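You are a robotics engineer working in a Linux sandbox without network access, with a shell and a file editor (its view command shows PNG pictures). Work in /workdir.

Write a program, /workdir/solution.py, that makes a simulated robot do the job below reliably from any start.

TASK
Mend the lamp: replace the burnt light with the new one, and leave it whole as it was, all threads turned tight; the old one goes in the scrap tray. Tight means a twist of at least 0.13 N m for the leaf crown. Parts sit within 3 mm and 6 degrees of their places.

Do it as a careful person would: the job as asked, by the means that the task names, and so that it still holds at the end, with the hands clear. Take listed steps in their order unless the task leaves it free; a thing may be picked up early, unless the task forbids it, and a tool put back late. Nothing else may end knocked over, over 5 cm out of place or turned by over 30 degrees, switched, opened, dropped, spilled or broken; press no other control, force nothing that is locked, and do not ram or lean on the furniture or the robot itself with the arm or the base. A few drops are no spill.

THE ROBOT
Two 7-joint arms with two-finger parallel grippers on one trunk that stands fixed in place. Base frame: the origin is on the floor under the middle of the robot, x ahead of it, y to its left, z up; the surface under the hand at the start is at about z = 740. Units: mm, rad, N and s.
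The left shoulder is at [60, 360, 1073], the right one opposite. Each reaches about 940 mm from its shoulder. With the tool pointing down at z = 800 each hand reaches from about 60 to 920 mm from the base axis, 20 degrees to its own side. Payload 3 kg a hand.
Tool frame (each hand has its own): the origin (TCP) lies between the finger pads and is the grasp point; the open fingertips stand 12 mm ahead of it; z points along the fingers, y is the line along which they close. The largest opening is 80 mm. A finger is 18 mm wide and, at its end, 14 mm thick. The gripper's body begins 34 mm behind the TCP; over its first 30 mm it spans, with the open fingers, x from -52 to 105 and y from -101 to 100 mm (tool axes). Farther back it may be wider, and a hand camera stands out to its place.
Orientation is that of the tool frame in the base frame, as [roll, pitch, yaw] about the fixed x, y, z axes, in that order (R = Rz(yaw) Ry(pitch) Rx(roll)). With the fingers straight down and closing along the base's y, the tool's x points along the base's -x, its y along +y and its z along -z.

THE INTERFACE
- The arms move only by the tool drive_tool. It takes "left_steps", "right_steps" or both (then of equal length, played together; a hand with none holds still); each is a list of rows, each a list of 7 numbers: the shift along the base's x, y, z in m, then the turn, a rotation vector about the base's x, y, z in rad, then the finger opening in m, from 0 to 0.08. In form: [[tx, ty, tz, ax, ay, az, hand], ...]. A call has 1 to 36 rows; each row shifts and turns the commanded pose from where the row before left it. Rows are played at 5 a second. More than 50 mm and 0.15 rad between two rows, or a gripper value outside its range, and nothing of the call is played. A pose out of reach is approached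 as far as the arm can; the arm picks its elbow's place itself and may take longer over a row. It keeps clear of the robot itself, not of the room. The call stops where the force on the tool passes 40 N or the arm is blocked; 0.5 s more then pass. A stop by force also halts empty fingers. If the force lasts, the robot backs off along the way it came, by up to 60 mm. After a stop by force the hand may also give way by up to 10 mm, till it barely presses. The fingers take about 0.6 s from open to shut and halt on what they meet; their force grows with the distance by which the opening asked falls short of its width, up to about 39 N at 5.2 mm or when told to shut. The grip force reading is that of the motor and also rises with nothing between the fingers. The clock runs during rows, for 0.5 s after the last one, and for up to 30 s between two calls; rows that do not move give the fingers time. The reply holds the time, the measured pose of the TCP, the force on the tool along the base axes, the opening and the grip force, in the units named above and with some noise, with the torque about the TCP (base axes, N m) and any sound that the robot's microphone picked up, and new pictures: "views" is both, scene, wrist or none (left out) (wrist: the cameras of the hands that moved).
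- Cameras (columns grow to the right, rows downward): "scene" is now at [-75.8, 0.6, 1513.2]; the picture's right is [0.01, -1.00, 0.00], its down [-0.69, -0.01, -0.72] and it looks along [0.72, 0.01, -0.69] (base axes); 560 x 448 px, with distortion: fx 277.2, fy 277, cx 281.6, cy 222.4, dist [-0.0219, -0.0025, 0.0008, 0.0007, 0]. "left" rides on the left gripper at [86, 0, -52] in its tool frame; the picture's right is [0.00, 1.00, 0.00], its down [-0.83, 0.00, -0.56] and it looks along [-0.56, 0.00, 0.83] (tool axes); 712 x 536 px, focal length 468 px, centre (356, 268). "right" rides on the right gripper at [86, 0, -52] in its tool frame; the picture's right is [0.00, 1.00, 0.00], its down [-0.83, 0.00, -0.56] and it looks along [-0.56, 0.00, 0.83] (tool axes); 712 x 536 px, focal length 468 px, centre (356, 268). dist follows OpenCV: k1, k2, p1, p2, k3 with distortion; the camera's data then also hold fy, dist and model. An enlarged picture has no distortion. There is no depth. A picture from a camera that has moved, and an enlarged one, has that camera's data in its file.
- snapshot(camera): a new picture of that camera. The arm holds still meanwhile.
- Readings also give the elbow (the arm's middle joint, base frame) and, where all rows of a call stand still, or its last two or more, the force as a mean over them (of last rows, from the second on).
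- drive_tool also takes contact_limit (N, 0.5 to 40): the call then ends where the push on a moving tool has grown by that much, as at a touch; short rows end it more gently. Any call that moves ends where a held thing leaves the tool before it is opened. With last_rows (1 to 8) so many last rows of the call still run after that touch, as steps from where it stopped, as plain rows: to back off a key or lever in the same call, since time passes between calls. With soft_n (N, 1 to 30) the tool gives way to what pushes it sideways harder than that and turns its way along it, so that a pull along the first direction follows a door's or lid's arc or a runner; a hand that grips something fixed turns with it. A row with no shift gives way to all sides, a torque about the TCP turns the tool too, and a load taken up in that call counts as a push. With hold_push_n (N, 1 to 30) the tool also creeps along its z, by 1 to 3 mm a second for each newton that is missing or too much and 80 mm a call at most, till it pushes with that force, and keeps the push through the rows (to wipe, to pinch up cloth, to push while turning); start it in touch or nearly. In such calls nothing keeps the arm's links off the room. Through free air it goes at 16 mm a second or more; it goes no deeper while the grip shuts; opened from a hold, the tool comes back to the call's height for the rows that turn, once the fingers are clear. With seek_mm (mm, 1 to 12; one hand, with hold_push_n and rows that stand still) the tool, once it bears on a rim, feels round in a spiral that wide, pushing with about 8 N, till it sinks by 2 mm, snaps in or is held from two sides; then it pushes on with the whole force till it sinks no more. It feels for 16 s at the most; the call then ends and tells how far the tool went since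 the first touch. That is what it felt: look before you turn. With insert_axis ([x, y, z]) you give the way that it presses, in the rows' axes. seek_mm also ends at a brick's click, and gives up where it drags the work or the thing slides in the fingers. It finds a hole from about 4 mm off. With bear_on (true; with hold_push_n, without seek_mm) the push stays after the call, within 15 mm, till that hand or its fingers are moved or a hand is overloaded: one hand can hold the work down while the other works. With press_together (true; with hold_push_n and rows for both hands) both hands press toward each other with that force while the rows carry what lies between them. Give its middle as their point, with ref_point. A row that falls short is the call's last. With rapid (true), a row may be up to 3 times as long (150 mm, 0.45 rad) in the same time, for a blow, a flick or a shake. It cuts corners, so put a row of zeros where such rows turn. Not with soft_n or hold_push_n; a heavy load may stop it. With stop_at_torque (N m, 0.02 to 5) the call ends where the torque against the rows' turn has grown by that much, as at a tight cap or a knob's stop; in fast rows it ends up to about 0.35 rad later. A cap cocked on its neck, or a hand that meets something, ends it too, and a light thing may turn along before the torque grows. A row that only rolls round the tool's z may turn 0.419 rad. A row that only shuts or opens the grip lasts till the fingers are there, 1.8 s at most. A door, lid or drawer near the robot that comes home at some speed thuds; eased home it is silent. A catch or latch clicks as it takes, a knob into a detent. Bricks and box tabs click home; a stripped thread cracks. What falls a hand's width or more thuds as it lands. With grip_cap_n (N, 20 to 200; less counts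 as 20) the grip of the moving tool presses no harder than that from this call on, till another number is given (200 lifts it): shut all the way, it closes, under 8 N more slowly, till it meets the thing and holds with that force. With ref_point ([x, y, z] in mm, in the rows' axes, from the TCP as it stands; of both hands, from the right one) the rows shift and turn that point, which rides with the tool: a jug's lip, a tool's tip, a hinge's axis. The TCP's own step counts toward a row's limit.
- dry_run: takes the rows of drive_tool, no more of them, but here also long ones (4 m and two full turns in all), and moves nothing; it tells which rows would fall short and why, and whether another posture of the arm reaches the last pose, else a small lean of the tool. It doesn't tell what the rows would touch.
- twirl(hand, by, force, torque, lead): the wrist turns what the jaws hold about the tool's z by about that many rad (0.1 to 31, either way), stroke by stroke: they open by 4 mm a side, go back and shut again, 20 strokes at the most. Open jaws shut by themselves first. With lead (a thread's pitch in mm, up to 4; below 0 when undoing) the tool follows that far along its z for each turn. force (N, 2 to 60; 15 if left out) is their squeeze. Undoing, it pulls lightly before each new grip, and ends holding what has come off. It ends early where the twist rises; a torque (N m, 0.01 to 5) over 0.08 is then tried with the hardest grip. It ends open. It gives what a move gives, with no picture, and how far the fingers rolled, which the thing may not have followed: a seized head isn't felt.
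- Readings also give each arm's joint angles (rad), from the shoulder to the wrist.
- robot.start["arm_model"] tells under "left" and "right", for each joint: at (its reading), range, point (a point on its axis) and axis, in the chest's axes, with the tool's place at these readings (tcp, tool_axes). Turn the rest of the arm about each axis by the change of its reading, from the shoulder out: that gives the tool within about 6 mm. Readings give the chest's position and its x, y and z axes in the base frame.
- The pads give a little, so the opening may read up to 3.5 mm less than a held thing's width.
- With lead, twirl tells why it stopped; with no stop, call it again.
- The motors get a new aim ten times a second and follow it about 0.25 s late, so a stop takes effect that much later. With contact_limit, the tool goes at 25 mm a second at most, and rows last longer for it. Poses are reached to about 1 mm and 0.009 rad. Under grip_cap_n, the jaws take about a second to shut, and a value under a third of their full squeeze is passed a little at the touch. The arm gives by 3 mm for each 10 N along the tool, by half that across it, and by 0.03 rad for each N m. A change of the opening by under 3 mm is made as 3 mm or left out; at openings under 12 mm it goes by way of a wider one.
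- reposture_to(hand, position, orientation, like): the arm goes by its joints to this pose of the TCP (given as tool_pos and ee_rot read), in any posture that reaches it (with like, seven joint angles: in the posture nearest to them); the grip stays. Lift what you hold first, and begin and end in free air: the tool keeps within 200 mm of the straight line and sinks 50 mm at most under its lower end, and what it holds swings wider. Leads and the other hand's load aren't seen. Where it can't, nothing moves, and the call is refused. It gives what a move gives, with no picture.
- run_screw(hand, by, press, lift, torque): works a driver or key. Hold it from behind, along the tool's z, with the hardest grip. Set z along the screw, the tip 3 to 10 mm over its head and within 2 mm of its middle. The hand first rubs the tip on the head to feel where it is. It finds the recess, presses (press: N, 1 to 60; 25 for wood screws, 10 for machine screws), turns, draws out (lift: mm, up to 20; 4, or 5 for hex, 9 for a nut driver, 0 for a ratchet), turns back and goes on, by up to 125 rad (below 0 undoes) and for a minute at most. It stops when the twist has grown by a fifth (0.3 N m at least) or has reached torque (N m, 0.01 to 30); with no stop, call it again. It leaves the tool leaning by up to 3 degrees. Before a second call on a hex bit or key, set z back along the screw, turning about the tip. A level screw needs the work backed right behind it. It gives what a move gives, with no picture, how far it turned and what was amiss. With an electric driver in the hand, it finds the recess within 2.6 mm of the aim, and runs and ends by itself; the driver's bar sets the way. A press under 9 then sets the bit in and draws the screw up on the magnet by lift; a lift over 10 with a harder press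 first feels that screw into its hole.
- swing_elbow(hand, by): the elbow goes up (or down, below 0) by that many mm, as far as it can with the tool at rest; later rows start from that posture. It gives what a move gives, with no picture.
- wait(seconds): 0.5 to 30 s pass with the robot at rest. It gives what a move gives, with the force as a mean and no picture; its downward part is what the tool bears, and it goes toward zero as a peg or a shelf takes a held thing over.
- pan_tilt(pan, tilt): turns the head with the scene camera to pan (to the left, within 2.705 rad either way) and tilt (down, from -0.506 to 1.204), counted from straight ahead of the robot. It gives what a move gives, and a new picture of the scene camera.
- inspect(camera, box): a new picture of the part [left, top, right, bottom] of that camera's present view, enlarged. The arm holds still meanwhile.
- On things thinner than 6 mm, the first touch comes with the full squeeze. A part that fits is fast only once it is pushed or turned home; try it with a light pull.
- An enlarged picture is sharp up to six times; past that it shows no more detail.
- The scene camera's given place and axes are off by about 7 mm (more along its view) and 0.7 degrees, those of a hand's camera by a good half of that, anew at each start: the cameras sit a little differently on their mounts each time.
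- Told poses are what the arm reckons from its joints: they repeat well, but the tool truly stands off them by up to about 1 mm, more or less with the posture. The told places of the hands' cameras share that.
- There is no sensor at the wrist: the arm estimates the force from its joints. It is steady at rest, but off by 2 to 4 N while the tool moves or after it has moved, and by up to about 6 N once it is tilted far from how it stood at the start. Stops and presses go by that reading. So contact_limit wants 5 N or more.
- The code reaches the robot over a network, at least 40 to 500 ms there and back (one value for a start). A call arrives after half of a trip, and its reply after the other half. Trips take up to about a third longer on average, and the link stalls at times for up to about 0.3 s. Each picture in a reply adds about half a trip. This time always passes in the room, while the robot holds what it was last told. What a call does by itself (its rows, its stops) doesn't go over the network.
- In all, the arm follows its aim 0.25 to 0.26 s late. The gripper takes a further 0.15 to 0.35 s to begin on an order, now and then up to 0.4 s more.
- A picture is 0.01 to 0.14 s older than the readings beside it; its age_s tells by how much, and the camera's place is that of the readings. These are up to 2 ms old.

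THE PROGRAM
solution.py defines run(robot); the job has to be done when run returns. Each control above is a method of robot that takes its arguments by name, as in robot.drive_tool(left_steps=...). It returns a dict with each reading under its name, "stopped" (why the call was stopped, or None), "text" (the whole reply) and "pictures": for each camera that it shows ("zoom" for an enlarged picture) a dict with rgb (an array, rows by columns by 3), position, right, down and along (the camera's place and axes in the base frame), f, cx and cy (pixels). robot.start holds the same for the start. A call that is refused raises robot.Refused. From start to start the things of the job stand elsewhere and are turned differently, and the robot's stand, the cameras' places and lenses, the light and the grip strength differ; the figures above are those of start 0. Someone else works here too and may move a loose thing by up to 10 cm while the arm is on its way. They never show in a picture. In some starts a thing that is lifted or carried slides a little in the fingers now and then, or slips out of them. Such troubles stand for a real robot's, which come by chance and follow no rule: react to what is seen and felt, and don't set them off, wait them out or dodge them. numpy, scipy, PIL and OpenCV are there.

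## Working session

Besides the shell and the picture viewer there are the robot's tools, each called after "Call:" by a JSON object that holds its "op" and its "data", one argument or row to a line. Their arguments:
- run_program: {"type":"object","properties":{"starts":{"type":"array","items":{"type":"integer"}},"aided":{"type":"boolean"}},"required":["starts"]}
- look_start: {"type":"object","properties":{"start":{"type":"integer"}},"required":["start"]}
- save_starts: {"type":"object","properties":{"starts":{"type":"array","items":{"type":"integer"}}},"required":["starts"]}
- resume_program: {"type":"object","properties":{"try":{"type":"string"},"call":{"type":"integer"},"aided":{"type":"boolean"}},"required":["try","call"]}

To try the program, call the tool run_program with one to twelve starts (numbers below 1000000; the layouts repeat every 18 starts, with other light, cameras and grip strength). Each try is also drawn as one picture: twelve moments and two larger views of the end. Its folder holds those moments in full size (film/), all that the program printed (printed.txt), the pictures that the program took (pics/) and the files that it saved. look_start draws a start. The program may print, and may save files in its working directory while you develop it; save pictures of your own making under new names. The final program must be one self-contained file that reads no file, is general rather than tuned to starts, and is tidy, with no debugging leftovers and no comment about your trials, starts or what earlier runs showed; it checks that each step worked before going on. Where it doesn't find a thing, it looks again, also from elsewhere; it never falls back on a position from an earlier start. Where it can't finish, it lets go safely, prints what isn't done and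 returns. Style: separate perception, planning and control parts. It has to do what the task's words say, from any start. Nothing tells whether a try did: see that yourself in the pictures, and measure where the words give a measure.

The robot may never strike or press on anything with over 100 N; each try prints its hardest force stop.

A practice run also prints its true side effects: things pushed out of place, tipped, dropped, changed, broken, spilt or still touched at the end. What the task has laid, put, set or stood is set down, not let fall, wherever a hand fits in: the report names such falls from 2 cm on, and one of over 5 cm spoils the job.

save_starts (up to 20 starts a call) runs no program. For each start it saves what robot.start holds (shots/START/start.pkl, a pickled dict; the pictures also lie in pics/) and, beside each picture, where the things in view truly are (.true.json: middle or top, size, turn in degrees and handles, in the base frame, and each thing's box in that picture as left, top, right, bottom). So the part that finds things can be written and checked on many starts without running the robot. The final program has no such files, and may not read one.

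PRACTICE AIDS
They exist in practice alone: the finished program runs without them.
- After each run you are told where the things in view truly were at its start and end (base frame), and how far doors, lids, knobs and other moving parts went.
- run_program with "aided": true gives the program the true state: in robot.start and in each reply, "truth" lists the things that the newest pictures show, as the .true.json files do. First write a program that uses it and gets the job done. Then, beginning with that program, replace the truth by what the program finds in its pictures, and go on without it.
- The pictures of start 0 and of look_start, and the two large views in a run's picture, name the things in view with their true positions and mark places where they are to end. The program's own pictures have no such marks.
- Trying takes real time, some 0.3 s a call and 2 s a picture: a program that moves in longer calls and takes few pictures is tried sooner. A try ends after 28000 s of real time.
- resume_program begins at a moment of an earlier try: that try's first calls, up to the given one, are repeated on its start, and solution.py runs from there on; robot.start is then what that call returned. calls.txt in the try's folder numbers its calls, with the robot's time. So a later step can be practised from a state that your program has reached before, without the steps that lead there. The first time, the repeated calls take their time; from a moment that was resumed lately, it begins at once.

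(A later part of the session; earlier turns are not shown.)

```bash
cd /workdir && cat runs/009_start1/log.txt | cut -c1-230 | head -260
```

```text
1.7 r go [429.7, -430.2, 1080.0, -3.14, -0.002] F [0.8, 0.5, -1.0] M [-0.05, 0.1, -0.05] gap 80.0 0.1 
3.3 l go [557.3, 57.1, 1000.5, 2.594, -0.003] F [-0.5, -0.6, -1.4] M [0.12, -0.2, -0.22] gap 80.0 0.0 
5.0 l  [558.4, 56.6, 1000.2, 1.016, -0.002] F [1.6, 0.8, 1.4] M [-0.31, -0.05, -0.03] gap 80.0 0.1 
6.7 l  [558.6, 56.7, 1000.2, -0.553, -0.002] F [-0.2, 1.9, -1.5] M [-0.21, -0.26, -0.09] gap 80.0 0.1 
10.1 l go [556.9, 167.0, 979.7, -0.543, 0.644] F [0.0, 0.6, -3.2] M [-0.15, -0.5, 0.12] gap 80.0 0.1 
11.9 l go [578.9, -52.6, 979.8, -0.541, 0.637] F [0.1, 1.7, -1.2] M [0.04, -0.2, -0.06] gap 80.0 0.0 
14.2 l go [634.6, 9.5, 920.6, -0.749, 0.003] F [0.9, -0.1, -0.1] M [-0.01, 0.03, -0.02] gap 50.0 0.1 
16.3 l go [634.9, 10.1, 865.5, -0.749, 0.0] F [-0.8, 0.0, -0.2] M [0.0, -0.25, 0.11] gap 50.0 0.2 
21.2 l stroke [635.0, 10.1, 865.9, 4.052, -0.002] F [0.5, 0.0, -1.7] M [-0.13, -0.14, -0.03] gap 26.0 36.9 
25.7 l back [635.3, 10.0, 867.5, -0.744, 0.0] F [0.1, 0.1, 1.0] M [-0.05, -0.11, -0.05] gap 40.0 0.0 
29.3 l stroke [634.9, 10.1, 867.8, 4.053, -0.002] F [1.7, 0.6, -2.6] M [0.01, 0.13, 0.05] gap 26.2 37.3 
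33.0 l back [634.9, 9.9, 868.9, -0.754, -0.004] F [-0.3, 0.1, -0.2] M [-0.02, -0.13, -0.04] gap 40.1 0.0 
36.7 l stroke [634.8, 9.9, 869.3, 4.056, -0.005] F [0.5, 1.3, -3.3] M [-0.13, -0.12, -0.22] gap 26.5 37.2 
40.4 l back [635.2, 10.0, 869.5, -0.757, 0.002] F [0.9, 0.6, 0.3] M [-0.06, -0.01, 0.03] gap 39.5 0.2 
44.0 l stroke [634.8, 9.9, 869.6, 4.06, 0.0] F [-3.2, 1.1, -1.1] M [0.0, -0.14, -0.05] gap 26.6 37.1 
47.7 l back [635.0, 9.6, 871.6, -0.752, -0.002] F [-0.2, 0.0, -1.2] M [0.06, 0.0, -0.08] gap 39.7 0.0 
51.4 l stroke [635.0, 10.0, 871.4, 4.054, -0.004] F [1.1, -0.1, -2.1] M [-0.04, 0.02, -0.1] gap 26.9 37.5 
55.0 l back [635.5, 9.9, 871.9, -0.75, 0.002] F [0.7, 0.3, -0.5] M [0.01, 0.05, 0.07] gap 39.8 0.0 
58.7 l stroke [634.9, 9.7, 873.0, 4.054, 0.002] F [-0.1, -0.6, -0.8] M [0.12, -0.1, -0.16] gap 26.6 37.1 
62.3 l back [635.7, 9.6, 873.3, -0.754, 0.002] F [1.9, -0.4, -0.2] M [-0.06, 0.02, -0.1] gap 39.6 0.0 
   T leaf crown [635.0, 10.0, 875.0] 119.0 0 [853.0, 898.0]
112.7 l twirl [634.4, 9.9, 879.9, 4.676, -0.0] F [0.7, -1.2, -0.6] M [0.18, 0.03, -0.1] gap 27.0 28.5 ['fingers rolled: -11.711', 'strokes: 6', 'stopped: it has come off its thread and is still held']
114.0 l grip [634.4, 9.9, 879.6, 4.676, -0.0] F [0.5, -1.3, -0.7] M [0.16, 0.01, -0.09] gap 27.0 37.2 
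   T leaf crown [635.0, 10.0, 881.0] 60.0 0 [859.0, 904.0]
115.5 l shift [634.4, 9.9, 895.0, 4.676, 0.0] F [1.3, 0.1, -0.6] M [0.09, -0.09, -0.08] gap 27.0 37.0 
120.2 l go [520.9, 149.2, 770.7, 2.599, -0.002] F [0.4, -1.3, 0.1] M [0.22, -0.08, -0.05] gap 27.0 37.3 
   T leaf crown [522.0, 150.0, 772.0] -59.0 1 [749.0, 795.0]
123.0 l touch [521.2, 149.1, 760.9, 2.592, 0.0] F [0.8, 1.7, 0.1] M [-0.24, -0.08, 0.13] gap 27.0 37.0 ["stopped in row 9 (left hand): the force on the tool changed by as much as was asked; the commanded pose now lies on the row's
124.2 l grip [521.2, 149.1, 760.9, 2.592, 0.0] F [1.1, 1.5, -0.1] M [-0.25, -0.08, 0.13] gap 43.0 0.0 
125.3 l shift [521.1, 149.6, 811.7, 2.592, -0.002] F [-0.9, -0.4, -0.2] M [-0.01, -0.28, -0.1] gap 43.0 0.0 
   T leaf crown [522.0, 150.0, 762.0] -60.0 0 [740.0, 785.0]
131.8 l go [634.5, 10.0, 902.2, -0.542, 0.642] F [1.0, 0.1, -3.2] M [-0.16, -0.29, -0.03] gap 66.0 0.0 
   T brass collar [635.0, 10.0, 842.0] -89.0 0 [835.0, 849.0]
134.7 l go [633.8, 11.4, 853.1, -0.548, 0.64] F [0.7, 0.5, -2.1] M [-0.06, -0.28, 0.03] gap 66.0 0.0 
135.6 l settle [633.4, 10.3, 852.9, -0.548, 0.64] F [1.3, 1.1, -2.4] M [-0.12, -0.19, -0.03] gap 66.0 0.1 
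136.4 l settle [634.7, 10.3, 853.1, -0.548, 0.64] F [0.6, 0.8, -2.7] M [-0.08, -0.25, -0.05] gap 66.0 0.2 
137.2 l settle [634.8, 10.2, 853.3, -0.548, 0.64] F [0.5, 0.7, -2.7] M [-0.07, -0.25, -0.02] gap 66.0 0.1 
138.2 l settle [633.7, 10.3, 853.4, -0.548, 0.64] F [0.6, 1.3, -2.6] M [0.08, -0.18, 0.04] gap 66.0 0.1 
140.4 l grip [633.4, 10.6, 854.5, -0.55, 0.642] F [0.7, 0.2, 0.3] M [0.02, -0.15, 0.08] gap 42.0 36.3 
   T brass collar [635.0, 10.0, 842.0] -87.0 0 [835.0, 849.0]
142.4 l shift [634.0, 11.2, 888.2, -0.548, 0.642] F [0.1, 0.1, -4.9] M [0.08, -0.27, -0.07] gap 42.0 37.3 
   T brass collar [636.0, 11.0, 876.0] -87.0 0 [869.0, 883.0]
145.2 l go [621.0, 240.3, 769.9, -0.55, 0.644] F [-0.3, 0.8, -4.7] M [-0.06, -0.16, -0.09] gap 42.0 37.1 
   T brass collar [623.0, 241.0, 757.0] -87.0 0 [750.0, 764.0]
148.1 l touch [621.7, 240.1, 759.5, -0.549, 0.642] F [-0.6, 1.4, -2.7] M [-0.08, -0.41, 0.05] gap 42.0 37.2 ["stopped in row 9 (left hand): the force on the tool changed by as much as was asked; the commanded pose now lies on the 
149.4 l grip [621.7, 240.1, 759.5, -0.549, 0.642] F [-0.6, 1.4, -2.4] M [-0.06, -0.4, 0.07] gap 58.0 0.0 
150.5 l shift [621.5, 240.8, 809.4, -0.547, 0.642] F [0.4, 0.8, -3.1] M [-0.05, -0.26, -0.03] gap 58.0 0.0 
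   T brass collar [623.0, 240.0, 747.0] -87.0 0 [740.0, 754.0]
153.8 l go [633.2, 9.7, 880.6, -0.554, 0.639] F [0.4, 0.5, -2.9] M [-0.03, -0.33, 0.02] gap 78.0 0.1 
   T citrine shade [636.0, 10.0, 804.0] -87.0 0 [768.0, 840.0]
157.0 l go [633.3, 11.3, 825.0, -0.544, 0.635] F [0.6, -0.3, -2.4] M [0.21, -0.2, 0.07] gap 78.0 0.1 
159.0 l grip [633.2, 11.2, 824.6, -0.545, 0.635] F [0.4, -0.5, -1.8] M [0.27, -0.28, 0.08] gap 54.5 37.1 
   T citrine shade [636.0, 11.0, 804.0] -87.0 0 [768.0, 840.0]
162.5 l shift [633.4, 11.8, 926.2, -0.545, 0.635] F [1.9, 1.0, -3.2] M [-0.13, -0.27, -0.28] gap 54.5 36.8 
   T citrine shade [636.0, 11.0, 906.0] -87.0 0 [870.0, 942.0]
164.9 l go [712.3, 161.5, 806.2, -0.546, 0.637] F [0.9, 1.7, -4.4] M [-0.06, -0.22, 0.04] gap 54.5 37.3 
   T citrine shade [714.0, 161.0, 786.0] -87.0 1 [749.0, 822.0]
166.2 l settle [713.1, 161.2, 807.0, -0.545, 0.637] F [2.2, 1.6, -4.4] M [-0.14, -0.15, -0.1] gap 54.5 36.9 
168.7 l touch [713.4, 161.4, 797.0, -0.545, 0.639] F [0.4, 0.9, -1.7] M [-0.03, -0.28, 0.1] gap 54.5 37.0 ["stopped in row 9 (left hand): the force on the tool changed by as much as was asked; the commanded pose now lies on the ro
170.0 l grip [713.4, 161.5, 797.0, -0.545, 0.639] F [0.5, 1.1, -1.7] M [-0.04, -0.28, 0.09] gap 69.5 0.0 
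171.0 l shift [712.6, 161.7, 846.5, -0.544, 0.635] F [1.4, 0.9, -2.0] M [0.0, -0.15, -0.06] gap 69.5 0.0 
   T citrine shade [715.0, 161.0, 776.0] -87.0 0 [740.0, 812.0]
173.7 l go [633.5, 11.9, 880.2, -0.545, 0.639] F [0.8, 0.5, -2.3] M [-0.04, -0.24, 0.05] gap 57.5 0.1 
   T frosted diffuser [636.0, 10.0, 798.0] -89.0 0 [768.0, 829.0]
176.8 l go [632.0, 11.5, 827.7, -0.544, 0.639] F [1.6, 0.5, -1.1] M [0.02, -0.17, 0.08] gap 57.5 0.1 
178.9 l grip [632.4, 11.1, 827.6, -0.549, 0.644] F [0.9, 1.6, -2.5] M [-0.19, -0.32, -0.05] gap 33.6 37.3 
   T frosted diffuser [635.0, 11.0, 799.0] -89.0 0 [768.0, 829.0]
182.4 l shift [632.4, 11.4, 928.7, -0.547, 0.642] F [-0.3, 1.1, -1.9] M [-0.01, -0.32, -0.19] gap 33.4 37.2 
   T frosted diffuser [635.0, 10.0, 899.0] -84.0 0 [868.0, 929.0]
185.7 l go [741.8, 307.1, 809.5, -0.551, 0.646] F [-1.0, 1.5, -2.4] M [-0.22, -0.39, -0.01] gap 33.2 37.2 
   T frosted diffuser [744.0, 307.0, 776.0] -83.0 1 [745.0, 807.0]
186.8 l settle [741.7, 307.1, 809.7, -0.55, 0.646] F [-0.9, 1.7, -2.8] M [-0.23, -0.42, -0.03] gap 33.2 36.8 
187.7 l settle [742.8, 306.9, 809.6, -0.55, 0.646] F [-0.4, 1.1, -3.2] M [-0.27, -0.39, -0.1] gap 33.2 36.9 
188.6 l settle [742.7, 306.9, 809.6, -0.55, 0.646] F [-0.6, 0.9, -3.2] M [-0.26, -0.42, -0.09] gap 33.2 36.6 
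190.8 l touch [742.8, 307.6, 805.0, -0.55, 0.646] F [0.9, 3.0, -3.1] M [-0.24, -0.35, -0.18] gap 33.2 37.3 ["stopped in row 8 (left hand): the force on the tool changed by as much as was asked; the commanded pose now lies on the r
192.1 l grip [742.8, 307.6, 805.0, -0.55, 0.646] F [1.1, 3.1, -3.4] M [-0.26, -0.35, -0.21] gap 50.2 0.1 
193.1 l shift [742.6, 308.1, 854.3, -0.549, 0.644] F [0.3, 0.3, -2.4] M [0.1, -0.23, -0.16] gap 50.2 0.1 
   T frosted diffuser [745.0, 307.0, 770.0] -83.0 0 [740.0, 801.0]
pair (1.0, array([6.37212181e+02, 1.20263895e+01, 7.85000000e+02, 3.88318531e+00,
       7.20000000e-01]), array([5.79656632e+02, 2.30426829e+01, 7.82000000e+02, 7.41592654e-01,
       8.00000000e-01]), np.float64(69.64440463041979), np.float64(235.88224571014837), np.float64(0.983494706856594), np.float64(0.2300800471733226), 0, 1)
199.4 l go [670.1, 110.4, 930.4, 2.405, 0.694] F [-1.0, -1.9, 2.6] M [-0.21, -0.49, -0.28] gap 50.2 0.0 ['left hand out of reach, approached as far as the arm can: row 25 (row 25: the arm is stretched; short by 10.0 mm and 0.14 ra
200.5 l go [670.0, 110.8, 905.3, 2.405, 0.696] F [0.8, -0.9, 2.5] M [-0.19, -0.18, -0.16] gap 50.2 0.0 
202.0 l go [665.4, 104.6, 898.1, 2.499, 0.696] F [0.9, 0.3, 2.2] M [-0.32, -0.22, -0.15] gap 50.2 0.0 ['left hand out of reach, approached as far as the arm can: row 3 (row 3: the arm is stretched; short by 5.0 mm and 0.052 rad)']
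202.8 l settle [658.2, 87.8, 875.1, 2.497, 0.693] F [0.5, -0.9, 4.1] M [-0.21, -0.48, -0.18] gap 50.2 0.1 ['left hand out of reach, approached as far as the arm can: row 1 (row 1: the arm is stretched; short by 10.0 mm and 0.0 rad
203.9 l settle [652.3, 75.1, 858.2, 2.498, 0.693] F [0.6, 0.0, 2.7] M [-0.24, -0.36, -0.23] gap 50.2 0.1 ['left hand out of reach, approached as far as the arm can: row 1 (row 1: the arm is stretched; short by 11.0 mm and 0.0 rad)
204.8 l settle [649.4, 68.2, 850.4, 2.497, 0.691] F [0.2, -0.8, 1.6] M [-0.18, -0.26, -0.27] gap 50.2 0.1 ['left hand out of reach, approached as far as the arm can: row 1 (row 1: the arm is stretched; short by 28.0 mm and 0.0 rad
205.6 l settle [647.2, 64.1, 843.3, 2.503, 0.688] F [4.3, 5.5, 5.8] M [-0.46, -0.06, 0.09] gap 49.4 0.1 ['left hand out of reach, approached as far as the arm can: row 1 (row 1: the arm is stretched; short by 24.0 mm and 0.0 rad)'
214.0 r go [479.7, -194.6, 1007.8, 0.744, 0.801] F [-0.9, 1.3, -1.3] M [-0.12, 0.01, -0.05] gap 80.0 0.1 
215.9 r go [510.2, -50.2, 963.5, 0.742, 0.801] F [0.1, 2.8, -1.1] M [-0.17, -0.08, -0.42] gap 80.0 0.1 ['right hand out of reach, approached as far as the arm can: row 4 (row 4: the arm would meet the other arm; short by 13.0 mm a
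216.9 r go [511.7, -49.2, 961.6, 0.741, 0.803] F [-0.9, 2.4, -1.0] M [-0.29, -0.06, -0.39] gap 80.0 0.0 ['right hand out of reach, approached as far as the arm can: row 1 (row 1: the arm would meet the other arm; short by 7.0 mm a
220.4 r shift [511.1, -48.6, 947.9, 0.741, 0.801] F [-0.5, 1.8, -0.2] M [-0.24, 0.11, -0.27] gap 80.0 0.0 
221.6 r bear [515.3, -45.4, 942.9, 0.741, 0.801] F [-0.7, 1.7, -0.8] M [-0.13, 0.04, -0.27] gap 80.0 0.1 ['right_still pressing with: 25', "right hand out of reach, approached as far as the arm can: row 2 (row 2: the arm would mee
222.4 l grip [646.6, 63.5, 842.3, 2.504, 0.688] F [0.0, -0.3, 1.0] M [-0.31, -0.25, -0.28] gap 0.0 29.3 ['right_still pressing with: 25', 'stops so far: 1', 'stopped in row 1 (left hand): the arm was blocked (hand on something out
   T marble lamp foot [634.0, 9.0, 800.0] -90.0 0 [740.0, 859.0]
   T burnt light [634.0, 9.0, 776.0] -90.0 0 [768.0, 783.0]
223.4 l pull [646.9, 64.0, 842.6, 2.506, 0.688] F [-1.3, -0.3, 2.1] M [-0.26, -0.51, -0.25] gap 0.0 28.9 ['right_still pressing with: 25', 'stops so far: 2', 'stopped in row 1 (left hand): the arm was blocked (arm near the other a
     holder [521.8, -39.6, 933.4] [-1.6, 1.3, -1.9]
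224.6 l pull [646.7, 63.4, 843.5, 2.506, 0.688] F [-0.6, -1.2, 1.1] M [-0.07, -0.3, -0.37] gap 0.0 28.6 ['right_still pressing with: 25', 'the left forearm leant on something, up to 4 N', 'stops so far: 2']
     holder [522.9, -39.2, 932.5] [-2.9, 0.5, -1.1]
225.9 l pull [646.8, 63.8, 844.7, 2.506, 0.689] F [-0.5, -1.6, 1.2] M [-0.05, -0.36, -0.43] gap 0.0 28.8 ['right_still pressing with: 25', 'stops so far: 2']
     holder [522.9, -39.1, 932.7] [-2.4, 0.9, -0.1]
227.1 l pull [646.5, 63.6, 845.8, 2.506, 0.688] F [-0.4, -1.2, 1.7] M [-0.21, -0.31, -0.34] gap 0.0 28.9 ['right_still pressing with: 25', 'stops so far: 2']
     holder [522.9, -39.0, 932.5] [-1.9, 1.3, -0.6]
228.4 l pull [646.2, 63.8, 846.6, 2.506, 0.689] F [-0.4, -1.3, 2.1] M [-0.05, -0.34, -0.43] gap 0.0 29.2 ['right_still pressing with: 25', 'stops so far: 2']
     holder [523.0, -38.8, 932.5] [-2.0, 1.2, -1.4]
229.6 l pull [646.2, 64.0, 847.6, 2.506, 0.689] F [-0.4, -0.6, 2.1] M [-0.05, -0.28, -0.44] gap 0.0 29.1 ['right_still pressing with: 25', 'stops so far: 2']
     holder [523.0, -38.8, 932.4] [-1.9, 1.6, -1.4]
230.9 l pull [646.2, 64.0, 848.7, 2.506, 0.689] F [0.3, -1.8, 1.4] M [-0.03, -0.22, -0.44] gap 0.0 28.7 ['right_still pressing with: 25', 'stops so far: 2']
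     holder [523.0, -38.8, 932.3] [-2.0, 1.4, -1.3]
232.2 l pull [646.7, 63.7, 849.4, 2.506, 0.689] F [0.7, -1.3, 0.5] M [-0.11, -0.25, -0.31] gap 0.0 28.8 ['right_still pressing with: 25', 'stops so far: 2']
     holder [523.0, -38.8, 932.4] [-2.0, 1.5, -1.4]
233.4 l pull [646.5, 63.9, 850.5, 2.506, 0.689] F [-0.1, -1.2, 1.0] M [-0.09, -0.34, -0.46] gap 0.0 28.9 ['right_still pressing with: 25', 'stops so far: 2']
     holder [523.0, -38.8, 932.3] [-2.0, 1.4, -1.3]
234.7 l pull [646.6, 63.6, 851.6, 2.506, 0.689] F [0.0, -1.4, 0.9] M [-0.08, -0.29, -0.42] gap 0.0 28.6 ['right_still pressing with: 25', 'stops so far: 2']
     holder [523.0, -38.8, 932.4] [-2.0, 1.4, -1.2]
235.9 l pull [646.4, 63.7, 852.5, 2.506, 0.689] F [-0.2, -1.0, 0.6] M [-0.14, -0.32, -0.35] gap 0.0 28.9 ['right_still pressing with: 25', 'stops so far: 2']
     holder [523.0, -38.8, 932.3] [-2.0, 1.3, -1.3]
237.1 l pull [646.7, 63.7, 853.8, 2.506, 0.689] F [0.1, -0.9, 0.6] M [-0.15, -0.27, -0.38] gap 0.0 28.7 ['right_still pressing with: 25', 'stops so far: 2']
     holder [523.0, -38.8, 932.3] [-2.0, 1.3, -1.2]
   T marble lamp foot [634.0, 9.0, 800.0] -90.0 0 [740.0, 859.0]
   T burnt light [634.0, 9.0, 776.0] -90.0 0 [768.0, 783.0]
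238.6 l shift [646.7, 63.8, 869.0, 2.506, 0.688] F [0.5, -0.6, 0.6] M [-0.18, -0.1, -0.4] gap 0.0 28.9 ['right_still pressing with: 25', 'stops so far: 2']
242.3 r go [520.6, -30.5, 830.8, 0.741, 0.803] F [-0.3, 2.2, -2.0] M [-0.22, 0.03, -0.1] gap 80.0 0.0 ['stops so far: 2']
243.5 r go [514.5, -37.9, 948.7, 0.741, 0.799] F [-0.5, 2.0, -0.5] M [-0.13, 0.05, -0.26] gap 80.0 0.1 ['right hand out of reach, approached as far as the arm can: row 3 (row 3: the arm would meet the other arm; short by 11.0 mm a
244.8 l shift [646.8, 63.9, 886.3, 2.506, 0.688] F [-0.1, -1.1, 2.2] M [-0.18, -0.44, -0.21] gap 0.0 28.5 ['stops so far: 2']
   T marble lamp foot [635.0, 10.0, 800.0] -90.0 0 [740.0, 859.0]
   T burnt light [635.0, 10.0, 776.0] -90.0 0 [768.0, 783.0]
246.0 l go [645.8, 59.3, 888.0, 2.445, 0.687] F [0.1, -0.5, 2.4] M [-0.25, -0.38, -0.29] gap 0.0 28.8 ['left hand out of reach, approached as far as the arm can: row 1 (row 1: the arm would meet the other arm; short by 6.0 mm and 
   T scrap tray [625.0, -240.0, 751.0] -90.0 0 [740.0, 762.0]
247.2 l go [645.8, 59.0, 887.8, 2.445, 0.687] F [-0.5, 0.0, 1.9] M [-0.24, -0.37, -0.28] gap 0.0 29.0 ['left hand out of reach, approached as far as the arm can: row 1 (row 1: the arm would meet the other arm; short by 10.0 mm and
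< truncated lines 132-135 >
...1: the arm is stretched; short by 40.0 mm and 0.0 rad
250.8 l settle [645.2, 57.2, 886.8, 2.436, 0.686] F [0.7, -1.1, 2.6] M [-0.31, -0.38, -0.2] gap 0.0 29.0 ['left hand out of reach, approached as far as the arm can: row 1 (row 1: the arm is stretched; short by 40.0 mm and 0.0 rad)
252.4 l touch [645.2, 57.4, 885.0, 2.436, 0.686] F [0.2, -2.3, 2.8] M [-0.3, -0.44, -0.2] gap 0.0 28.5 ['stops so far: 3', 'stopped in row 3 (left hand): the arm was blocked (arm near the other arm); the commanded pose is now the 
253.8 l grip [645.1, 57.3, 884.9, 2.436, 0.686] F [0.4, -2.4, 2.6] M [-0.31, -0.43, -0.18] gap 44.0 0.1 ['stops so far: 3']
254.9 l shift [643.9, 58.1, 918.8, 2.436, 0.686] F [-0.5, -0.3, 1.2] M [-0.15, -0.27, -0.35] gap 44.0 0.0 ['left hand out of reach, approached as far as the arm can: row 2 (row 2: the arm is stretched; short by 17.0 mm and 0.0 rad
   T burnt light [635.0, 10.0, 776.0] -90.0 0 [768.0, 783.0]
257.5 l go [649.8, 4.6, 929.0, 1.584, 0.672] F [0.4, -0.5, 1.4] M [-0.15, -0.35, -0.18] gap 52.0 0.0 ['left hand out of reach, approached as far as the arm can: row 8 (row 8: the arm would meet the other arm; short by 4.0 mm and 0
   T new light [669.0, -133.0, 748.0] 95.0 0 [740.0, 755.0]
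260.1 l go [650.5, -1.9, 922.1, 1.486, 0.67] F [2.0, -2.8, 2.5] M [-0.01, -0.27, 0.0] gap 52.0 0.0 ['left hand out of reach, approached as far as the arm can: row 3 (row 3: the arm would meet the other arm; short by 5.0 mm and 0.0
261.0 l go [650.4, -1.9, 921.9, 1.486, 0.67] F [2.1, -2.8, 2.4] M [-0.02, -0.28, 0.01] gap 52.0 0.0 ['left hand out of reach, approached as far as the arm can: row 1 (row 1: the arm would meet the other arm; short by 5.0 mm and 0.
261.8 l settle [650.4, -1.9, 921.9, 1.486, 0.67] F [2.1, -2.8, 2.6] M [-0.04, -0.28, 0.0] gap 52.0 0.1 ['left hand out of reach, approached as far as the arm can: row 1 (row 1: the arm would meet the other arm; short by 42.0 mm an
262.7 l settle [650.4, -1.9, 921.9, 1.486, 0.67] F [2.1, -3.0, 2.4] M [-0.02, -0.27, 0.0] gap 52.0 0.1 ['left hand out of reach, approached as far as the arm can: row 1 (row 1: the arm would meet the other arm; short by 42.0 mm an
263.5 l settle [650.4, -1.9, 921.9, 1.486, 0.67] F [2.3, -2.8, 2.5] M [-0.04, -0.28, 0.02] gap 52.0 0.0 ['left hand out of reach, approached as far as the arm can: row 1 (row 1: the arm would meet the other arm; short by 42.0 mm a
264.4 l settle [650.4, -1.9, 921.9, 1.486, 0.67] F [2.2, -2.9, 2.5] M [-0.02, -0.26, 0.02] gap 52.0 0.0 ['left hand out of reach, approached as far as the arm can: row 1 (row 1: the arm would meet the other arm; short by 42.0 mm a
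266.3 l grip [650.4, -1.9, 921.9, 1.486, 0.67] F [2.2, -2.8, 2.3] M [-0.02, -0.26, 0.0] gap 0.0 26.1 ['stops so far: 3']
   T new light [669.0, -133.0, 748.0] 95.0 0 [740.0, 755.0]
268.6 l shift [650.3, -2.1, 971.2, 1.486, 0.67] F [1.3, -2.8, 0.4] M [-0.01, -0.23, 0.05] gap 0.0 25.9 ['stops so far: 3']
   T new light [669.0, -133.0, 748.0] 95.0 0 [740.0, 755.0]
270.9 l go [616.3, 141.8, 1050.2, 1.487, 0.67] F [2.4, -1.6, 2.1] M [-0.21, -0.11, 0.08] gap 0.0 25.8 ['stops so far: 3']
271.8 l settle [616.4, 141.5, 1050.2, 1.486, 0.67] F [1.6, -1.2, 2.4] M [-0.28, -0.2, -0.03] gap 0.0 26.5 ['stops so far: 3']
   T new light [669.0, -133.0, 748.0] 95.0 0 [740.0, 755.0]
274.4 l enter [616.8, 140.6, 1031.8, 1.487, 0.67] F [1.6, -1.3, 2.1] M [-0.2, -0.22, 0.16] gap 0.0 27.1 ['stops so far: 3']
280.9 l seat [616.8, 140.7, 947.7, 1.486, 0.67] F [1.7, -3.4, 2.4] M [-0.05, -0.11, 0.11] gap 0.0 26.1 ['stops so far: 3']
   T new light [669.0, -133.0, 748.0] 95.0 0 [740.0, 755.0]
282.4 l push [616.9, 140.8, 946.9, 1.486, 0.67] F [2.0, -3.9, 2.0] M [-0.03, -0.12, 0.18] gap 0.0 26.0 ['stops so far: 3']
283.6 l push [616.8, 140.8, 945.9, 1.486, 0.67] F [1.8, -3.8, 1.3] M [0.05, -0.09, 0.17] gap 0.0 26.1 ['stops so far: 3']
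284.9 l push [616.9, 140.9, 944.7, 1.486, 0.67] F [1.2, -3.0, 2.4] M [-0.03, -0.17, 0.14] gap 0.0 26.1 ['stops so far: 3']
286.1 l push [616.7, 140.8, 944.0, 1.486, 0.67] F [1.5, -3.5, 2.2] M [0.01, -0.13, 0.11] gap 0.0 26.0 ['stops so far: 3']
287.4 l push [616.6, 140.8, 943.0, 1.486, 0.67] F [1.8, -3.4, 2.6] M [-0.01, -0.14, 0.08] gap 0.0 26.5 ['stops so far: 3']
288.6 l push [616.8, 140.5, 941.8, 1.486, 0.67] F [1.0, -2.8, 2.1] M [-0.07, -0.19, -0.04] gap 0.0 26.4 ['stops so far: 3']
289.9 l push [616.9, 140.6, 940.9, 1.486, 0.67] F [0.8, -2.8, 2.6] M [-0.02, -0.16, -0.03] gap 0.0 26.5 ['stops so far: 3']
291.2 l push [616.7, 140.5, 939.8, 1.486, 0.67] F [0.4, -3.0, 3.0] M [0.01, -0.23, -0.12] gap 0.0 26.4 ['stops so far: 3']
292.4 l push [616.8, 140.6, 939.1, 1.486, 0.67] F [0.8, -2.9, 2.5] M [0.01, -0.25, -0.04] gap 0.0 26.3 ['stops so far: 3']
   T new light [669.0, -133.0, 748.0] 95.0 0 [740.0, 755.0]
293.5 l go [616.8, 140.8, 950.0, 1.487, 0.668] F [0.9, -3.5, 1.4] M [0.01, -0.26, -0.14] gap 0.0 26.5 ['stops so far: 3']
295.0 l grip [616.7, 140.8, 950.0, 1.487, 0.668] F [0.6, -3.8, 1.5] M [0.02, -0.28, -0.16] gap 44.2 0.1 ['stops so far: 3']
296.4 l go [616.5, 141.2, 999.7, 1.486, 0.67] F [0.9, -2.6, 2.9] M [-0.16, -0.15, -0.13] gap 44.2 0.1 ['stops so far: 3']
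   T new light [669.0, -133.0, 748.0] 95.0 0 [740.0, 755.0]
301.1 l go [742.4, 307.1, 847.6, -0.547, 0.646] F [-0.5, 0.3, -2.5] M [0.02, -0.27, 0.12] gap 58.1 0.2 ['stops so far: 3']
   T frosted diffuser [745.0, 307.0, 770.0] -83.0 0 [740.0, 801.0]
304.0 l go [742.8, 308.7, 799.2, -0.547, 0.635] F [0.6, 1.8, 0.0] M [0.04, -0.02, -0.02] gap 58.1 0.0 ['stops so far: 3']
304.9 l settle [742.6, 307.7, 799.5, -0.546, 0.635] F [-0.2, 1.8, 0.3] M [0.07, -0.1, -0.13] gap 58.1 0.1 ['stops so far: 3']
306.9 l grip [742.6, 307.8, 799.5, -0.546, 0.635] F [0.0, 1.8, 0.5] M [0.04, -0.11, -0.14] gap 33.4 37.1 ['stops so far: 3']
   T frosted diffuser [745.0, 308.0, 771.0] -83.0 0 [740.0, 801.0]
309.2 l shift [742.9, 307.7, 848.6, -0.546, 0.635] F [0.4, 1.2, -2.1] M [0.02, -0.11, -0.24] gap 33.4 37.1 ['stops so far: 3']
   T frosted diffuser [745.0, 308.0, 820.0] -83.0 0 [789.0, 850.0]
313.1 l go [632.7, 12.8, 927.0, -0.547, 0.633] F [1.0, 1.1, -2.9] M [-0.08, -0.2, 0.04] gap 33.4 36.5 ['stops so far: 3']
313.9 l settle [632.4, 12.0, 927.9, -0.547, 0.635] F [0.5, 2.2, -2.9] M [-0.2, -0.17, -0.05] gap 33.4 37.4 ['stops so far: 3']
315.5 l settle [632.3, 10.3, 927.6, -0.547, 0.634] F [1.3, 2.9, -2.4] M [-0.21, 0.03, -0.13] gap 33.4 37.5 ['stops so far: 3']
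316.4 l settle [631.5, 11.2, 927.3, -0.546, 0.634] F [1.1, 2.2, -2.3] M [-0.03, -0.06, -0.18] gap 33.4 37.2 ['stops so far: 3']
317.2 l settle [631.6, 11.2, 927.3, -0.546, 0.634] F [1.1, 2.0, -2.2] M [-0.02, -0.05, -0.16] gap 33.4 36.6 ['stops so far: 3']
   T frosted diffuser [634.0, 11.0, 899.0] -83.0 0 [868.0, 929.0]
319.9 l enter [632.1, 11.2, 909.9, -0.547, 0.634] F [-0.5, -0.1, -1.9] M [0.07, -0.43, 0.12] gap 33.4 36.9 ['stops so far: 3']
325.5 l seat [632.4, 11.3, 846.1, -0.547, 0.634] F [-0.9, -0.1, -1.6] M [0.03, -0.27, 0.07] gap 33.4 36.7 ['stops so far: 3', "stopped in row 25 (left hand): the force on the tool changed by as much as was asked; the commanded pos
   T frosted diffuser [635.0, 11.0, 818.0] -83.0 0 [787.0, 848.0]
327.0 l grip [632.5, 11.4, 846.1, -0.547, 0.634] F [-0.3, -0.1, -2.6] M [0.05, -0.24, 0.04] gap 50.4 0.0 ['stops so far: 3']
328.4 l go [631.9, 11.6, 896.0, -0.546, 0.634] F [-1.0, 0.7, -2.5] M [-0.07, -0.39, -0.05] gap 50.4 0.0 ['stops so far: 3']
   T frosted diffuser [635.0, 9.0, 814.0] -84.0 0 [783.0, 845.0]
330.7 l go [713.7, 160.9, 848.1, -0.552, 0.644] F [0.4, 1.2, -2.1] M [-0.03, -0.23, -0.06] gap 78.4 0.3 ['stops so far: 3']
   T citrine shade [715.0, 161.0, 776.0] -87.0 0 [740.0, 812.0]
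333.8 l go [713.5, 160.5, 797.5, -0.54, 0.643] F [0.5, 0.0, -1.4] M [0.09, -0.18, 0.02] gap 78.4 0.0 ['stops so far: 3']
334.7 l settle [713.8, 161.8, 797.5, -0.54, 0.643] F [0.8, 0.2, -1.9] M [0.01, -0.3, 0.01] gap 78.4 0.0 ['stops so far: 3']
335.5 l settle [713.6, 160.7, 798.5, -0.54, 0.643] F [0.5, 1.0, -3.1] M [-0.09, -0.35, -0.1] gap 78.4 0.0 ['stops so far: 3']
336.4 l settle [713.9, 161.7, 797.7, -0.54, 0.643] F [-0.1, 0.5, -1.4] M [-0.14, -0.32, -0.03] gap 78.4 0.0 ['stops so far: 3']
337.2 l settle [713.7, 160.4, 798.5, -0.54, 0.643] F [0.2, 1.0, -1.0] M [-0.05, -0.27, -0.09] gap 78.4 0.0 ['stops so far: 3']
339.2 l grip [713.6, 160.4, 798.5, -0.54, 0.634] F [1.2, 0.0, -1.5] M [0.01, -0.19, 0.0] gap 54.5 36.7 ['stops so far: 3']
   T citrine shade [716.0, 161.0, 776.0] -87.0 0 [740.0, 812.0]
341.5 l shift [713.4, 160.6, 847.9, -0.542, 0.634] F [0.8, 0.1, -5.0] M [0.08, -0.16, -0.08] gap 54.5 36.5 ['stops so far: 3']
   T citrine shade [715.0, 161.0, 825.0] -87.0 0 [789.0, 861.0]
343.8 l go [633.3, 10.5, 926.7, -0.539, 0.637] F [0.0, 1.2, -4.3] M [-0.1, -0.39, 0.08] gap 54.5 36.6 ['stops so far: 3']
   T citrine shade [636.0, 10.0, 904.0] -87.0 0 [868.0, 940.0]
346.5 l enter [633.5, 10.8, 908.0, -0.54, 0.635] F [-0.4, 0.1, -2.6] M [-0.03, -0.27, 0.16] gap 54.5 36.5 ['stops so far: 3']
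352.9 l seat [633.6, 10.8, 826.6, -0.539, 0.637] F [0.4, 1.7, 2.0] M [-0.1, -0.28, -0.02] gap 54.5 36.7 ['stops so far: 3']
   T citrine shade [636.0, 11.0, 804.0] -87.0 0 [768.0, 840.0]
355.3 l grip [633.6, 10.8, 826.6, -0.539, 0.637] F [0.1, 1.4, -1.5] M [-0.09, -0.3, -0.03] gap 69.5 0.0 ['stops so far: 3']
356.7 l go [633.3, 11.2, 877.0, -0.54, 0.635] F [1.5, 2.3, -3.3] M [-0.23, -0.15, -0.22] gap 69.5 0.1 ['stops so far: 3']
   T citrine shade [636.0, 11.0, 804.0] -87.0 0 [768.0, 840.0]
359.9 l go [622.4, 238.4, 809.0, -0.544, 0.644] F [-0.5, 0.6, -2.3] M [0.29, -0.32, 0.13] gap 65.5 0.0 ['stops so far: 3']
   T brass collar [623.0, 240.0, 747.0] -87.0 0 [740.0, 754.0]
363.0 l go [622.8, 240.6, 757.9, -0.543, 0.642] F [1.5, 1.5, -1.4] M [0.05, 0.0, -0.01] gap 65.5 0.0 ['stops so far: 3']
363.8 l settle [622.5, 239.8, 758.1, -0.543, 0.642] F [0.5, 1.8, -1.7] M [-0.08, -0.08, 0.02] gap 65.5 0.0 ['stops so far: 3']
365.8 l grip [622.5, 239.8, 758.0, -0.544, 0.642] F [0.9, 1.7, -1.7] M [-0.09, -0.07, 0.0] gap 42.2 37.2 ['stops so far: 3']
   T brass collar [623.0, 241.0, 747.0] -87.0 0 [740.0, 754.0]
368.1 l shift [622.3, 239.8, 807.2, -0.543, 0.64] F [0.8, 0.8, -3.1] M [0.0, -0.18, -0.09] gap 42.2 37.0 ['stops so far: 3']
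   T brass collar [623.0, 241.0, 796.0] -87.0 0 [789.0, 803.0]
370.9 l go [634.6, 10.7, 886.8, -0.549, 0.639] F [1.1, 1.4, -4.9] M [-0.19, -0.28, -0.05] gap 42.2 37.1 ['stops so far: 3']
371.8 l settle [634.3, 10.5, 885.9, -0.547, 0.639] F [1.2, 1.1, -3.3] M [-0.07, -0.18, -0.03] gap 42.2 36.8 ['stops so far: 3']
   T brass collar [635.0, 11.0, 875.0] -87.0 0 [868.0, 882.0]
374.5 l enter [634.1, 9.9, 868.0, -0.549, 0.64] F [1.2, -1.5, -4.4] M [0.07, -0.22, -0.04] gap 42.2 37.1 ['stops so far: 3']
376.6 l seat [633.6, 10.1, 854.7, -0.546, 0.639] F [-0.6, -1.1, -2.4] M [-0.01, -0.44, 0.18] gap 42.2 36.6 ['stops so far: 3', "stopped in row 6 (left hand): the force on the tool changed by as much as was asked; the commanded pos
   T brass collar [635.0, 11.0, 844.0] -87.0 0 [837.0, 851.0]
377.8 l grip [633.5, 10.0, 854.6, -0.546, 0.639] F [-0.7, -0.9, -2.6] M [-0.03, -0.46, 0.09] gap 58.2 0.2 ['stops so far: 3']
379.3 l go [633.4, 10.0, 904.5, -0.546, 0.64] F [0.2, 2.3, -3.7] M [-0.14, -0.39, -0.19] gap 58.2 0.1 ['stops so far: 3']
   T brass collar [635.0, 11.0, 842.0] -87.0 0 [835.0, 849.0]
381.2 l go [624.3, 21.9, 930.2, -0.162, 0.59] F [1.6, 1.3, -0.9] M [0.03, -0.14, 0.03] gap 51.2 0.2 ['left hand out of reach, approached as far as the arm can: row 5 (row 5: the arm would meet the other arm; short by 5.0 mm and 0.
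382.1 l go [624.5, 21.9, 930.3, -0.165, 0.59] F [1.6, 1.2, -0.8] M [0.01, -0.1, 0.04] gap 51.2 0.0 ['left hand out of reach, approached as far as the arm can: row 1 (row 1: the arm would meet the other arm; short by 5.0 mm and 0.1
   T leaf crown [522.0, 150.0, 762.0] -60.0 0 [740.0, 785.0]
383.2 l go [624.5, 21.9, 930.3, -0.165, 0.59] F [1.6, 1.3, -0.9] M [0.01, -0.12, 0.06] gap 51.2 0.0 ['left hand out of reach, approached as far as the arm can: row 1 (row 1: the arm would meet the other arm; short by 5.0 mm and 0.
384.0 l go [624.5, 21.9, 930.3, -0.165, 0.59] F [1.6, 1.3, -0.9] M [0.02, -0.12, 0.03] gap 51.2 0.1 ['left hand out of reach, approached as far as the arm can: row 1 (row 1: the arm would meet the other arm; short by 5.0 mm and 0.
385.4 l settle [591.8, 64.7, 875.4, -0.156, 0.585] F [2.9, 2.0, -2.5] M [-0.06, -0.23, -0.12] gap 51.2 0.0 ['stops so far: 4, the hardest at 40 N', 'stopped in row 4 (right hand): the force on the tool passed its limit at 40 N (th
386.6 l settle [535.5, 128.5, 781.8, -0.163, 0.595] F [2.0, 0.3, -2.7] M [0.15, -0.13, -0.09] gap 51.2 0.0 ['stops so far: 4, the hardest at 40 N']
387.6 l settle [524.0, 145.8, 762.1, -0.165, 0.595] F [0.6, 0.0, 0.1] M [0.16, -0.17, -0.05] gap 51.2 0.1 ['stops so far: 4, the hardest at 40 N']
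388.5 l settle [521.4, 148.4, 757.5, -0.164, 0.595] F [1.5, 0.1, 0.0] M [0.09, -0.11, 0.05] gap 51.2 0.1 ['stops so far: 4, the hardest at 40 N']
390.5 l grip [521.5, 148.2, 757.7, -0.166, 0.595] F [1.7, 0.2, -0.1] M [0.1, -0.09, 0.07] gap 26.4 37.5 ['stops so far: 4, the hardest at 40 N']
   T leaf crown [522.0, 149.0, 763.0] -59.0 0 [740.0, 785.0]
392.8 l shift [522.0, 147.9, 807.8, -0.166, 0.595] F [1.1, -0.1, -3.6] M [0.06, -0.13, -0.22] gap 26.4 37.0 ['stops so far: 4, the hardest at 40 N']
   T leaf crown [522.0, 149.0, 813.0] -59.0 1 [790.0, 835.0]
394.9 l go [626.6, 22.8, 891.5, -0.182, 0.6] F [0.2, 6.9, -1.1] M [-0.31, -0.25, -0.57] gap 26.3 37.2 ['left hand out of reach, approached as far as the arm can: row 6 (row 6: the arm would meet the other arm; short by 14.0 mm and
395.8 l settle [626.5, 23.1, 891.5, -0.18, 0.6] F [0.3, 8.4, -1.2] M [-0.37, -0.3, -0.66] gap 26.3 37.2 ['left hand out of reach, approached as far as the arm can: row 1 (row 1: the arm would meet the other arm; short by 14.0 mm a
396.6 l settle [626.5, 23.1, 891.5, -0.18, 0.6] F [0.3, 8.3, -1.0] M [-0.38, -0.26, -0.65] gap 26.3 37.5 ['left hand out of reach, approached as far as the arm can: row 1 (row 1: the arm would meet the other arm; short by 14.0 mm 
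397.5 l settle [626.5, 23.1, 891.5, -0.18, 0.6] F [0.2, 8.4, -1.1] M [-0.38, -0.28, -0.67] gap 26.3 37.6 ['left hand out of reach, approached as far as the arm can: row 1 (row 1: the arm would meet the other arm; short by 14.0 mm 
398.3 l settle [626.5, 23.1, 891.5, -0.18, 0.6] F [0.2, 8.2, -1.2] M [-0.36, -0.29, -0.63] gap 26.3 36.8 ['left hand out of reach, approached as far as the arm can: row 1 (row 1: the arm would meet the other arm; short by 14.0 mm 
   T leaf crown [626.0, 24.0, 897.0] -60.0 1 [874.0, 919.0]
400.4 l enter [626.3, 21.8, 887.2, -0.18, 0.591] F [2.0, 0.5, -3.2] M [0.05, -0.14, -0.07] gap 26.3 37.3 ['stops so far: 4, the hardest at 40 N', 'stopped in row 6 (left hand): the force on the tool changed by as much as was asked
   T leaf crown [626.0, 23.0, 892.0] -60.0 2 [869.0, 915.0]
```

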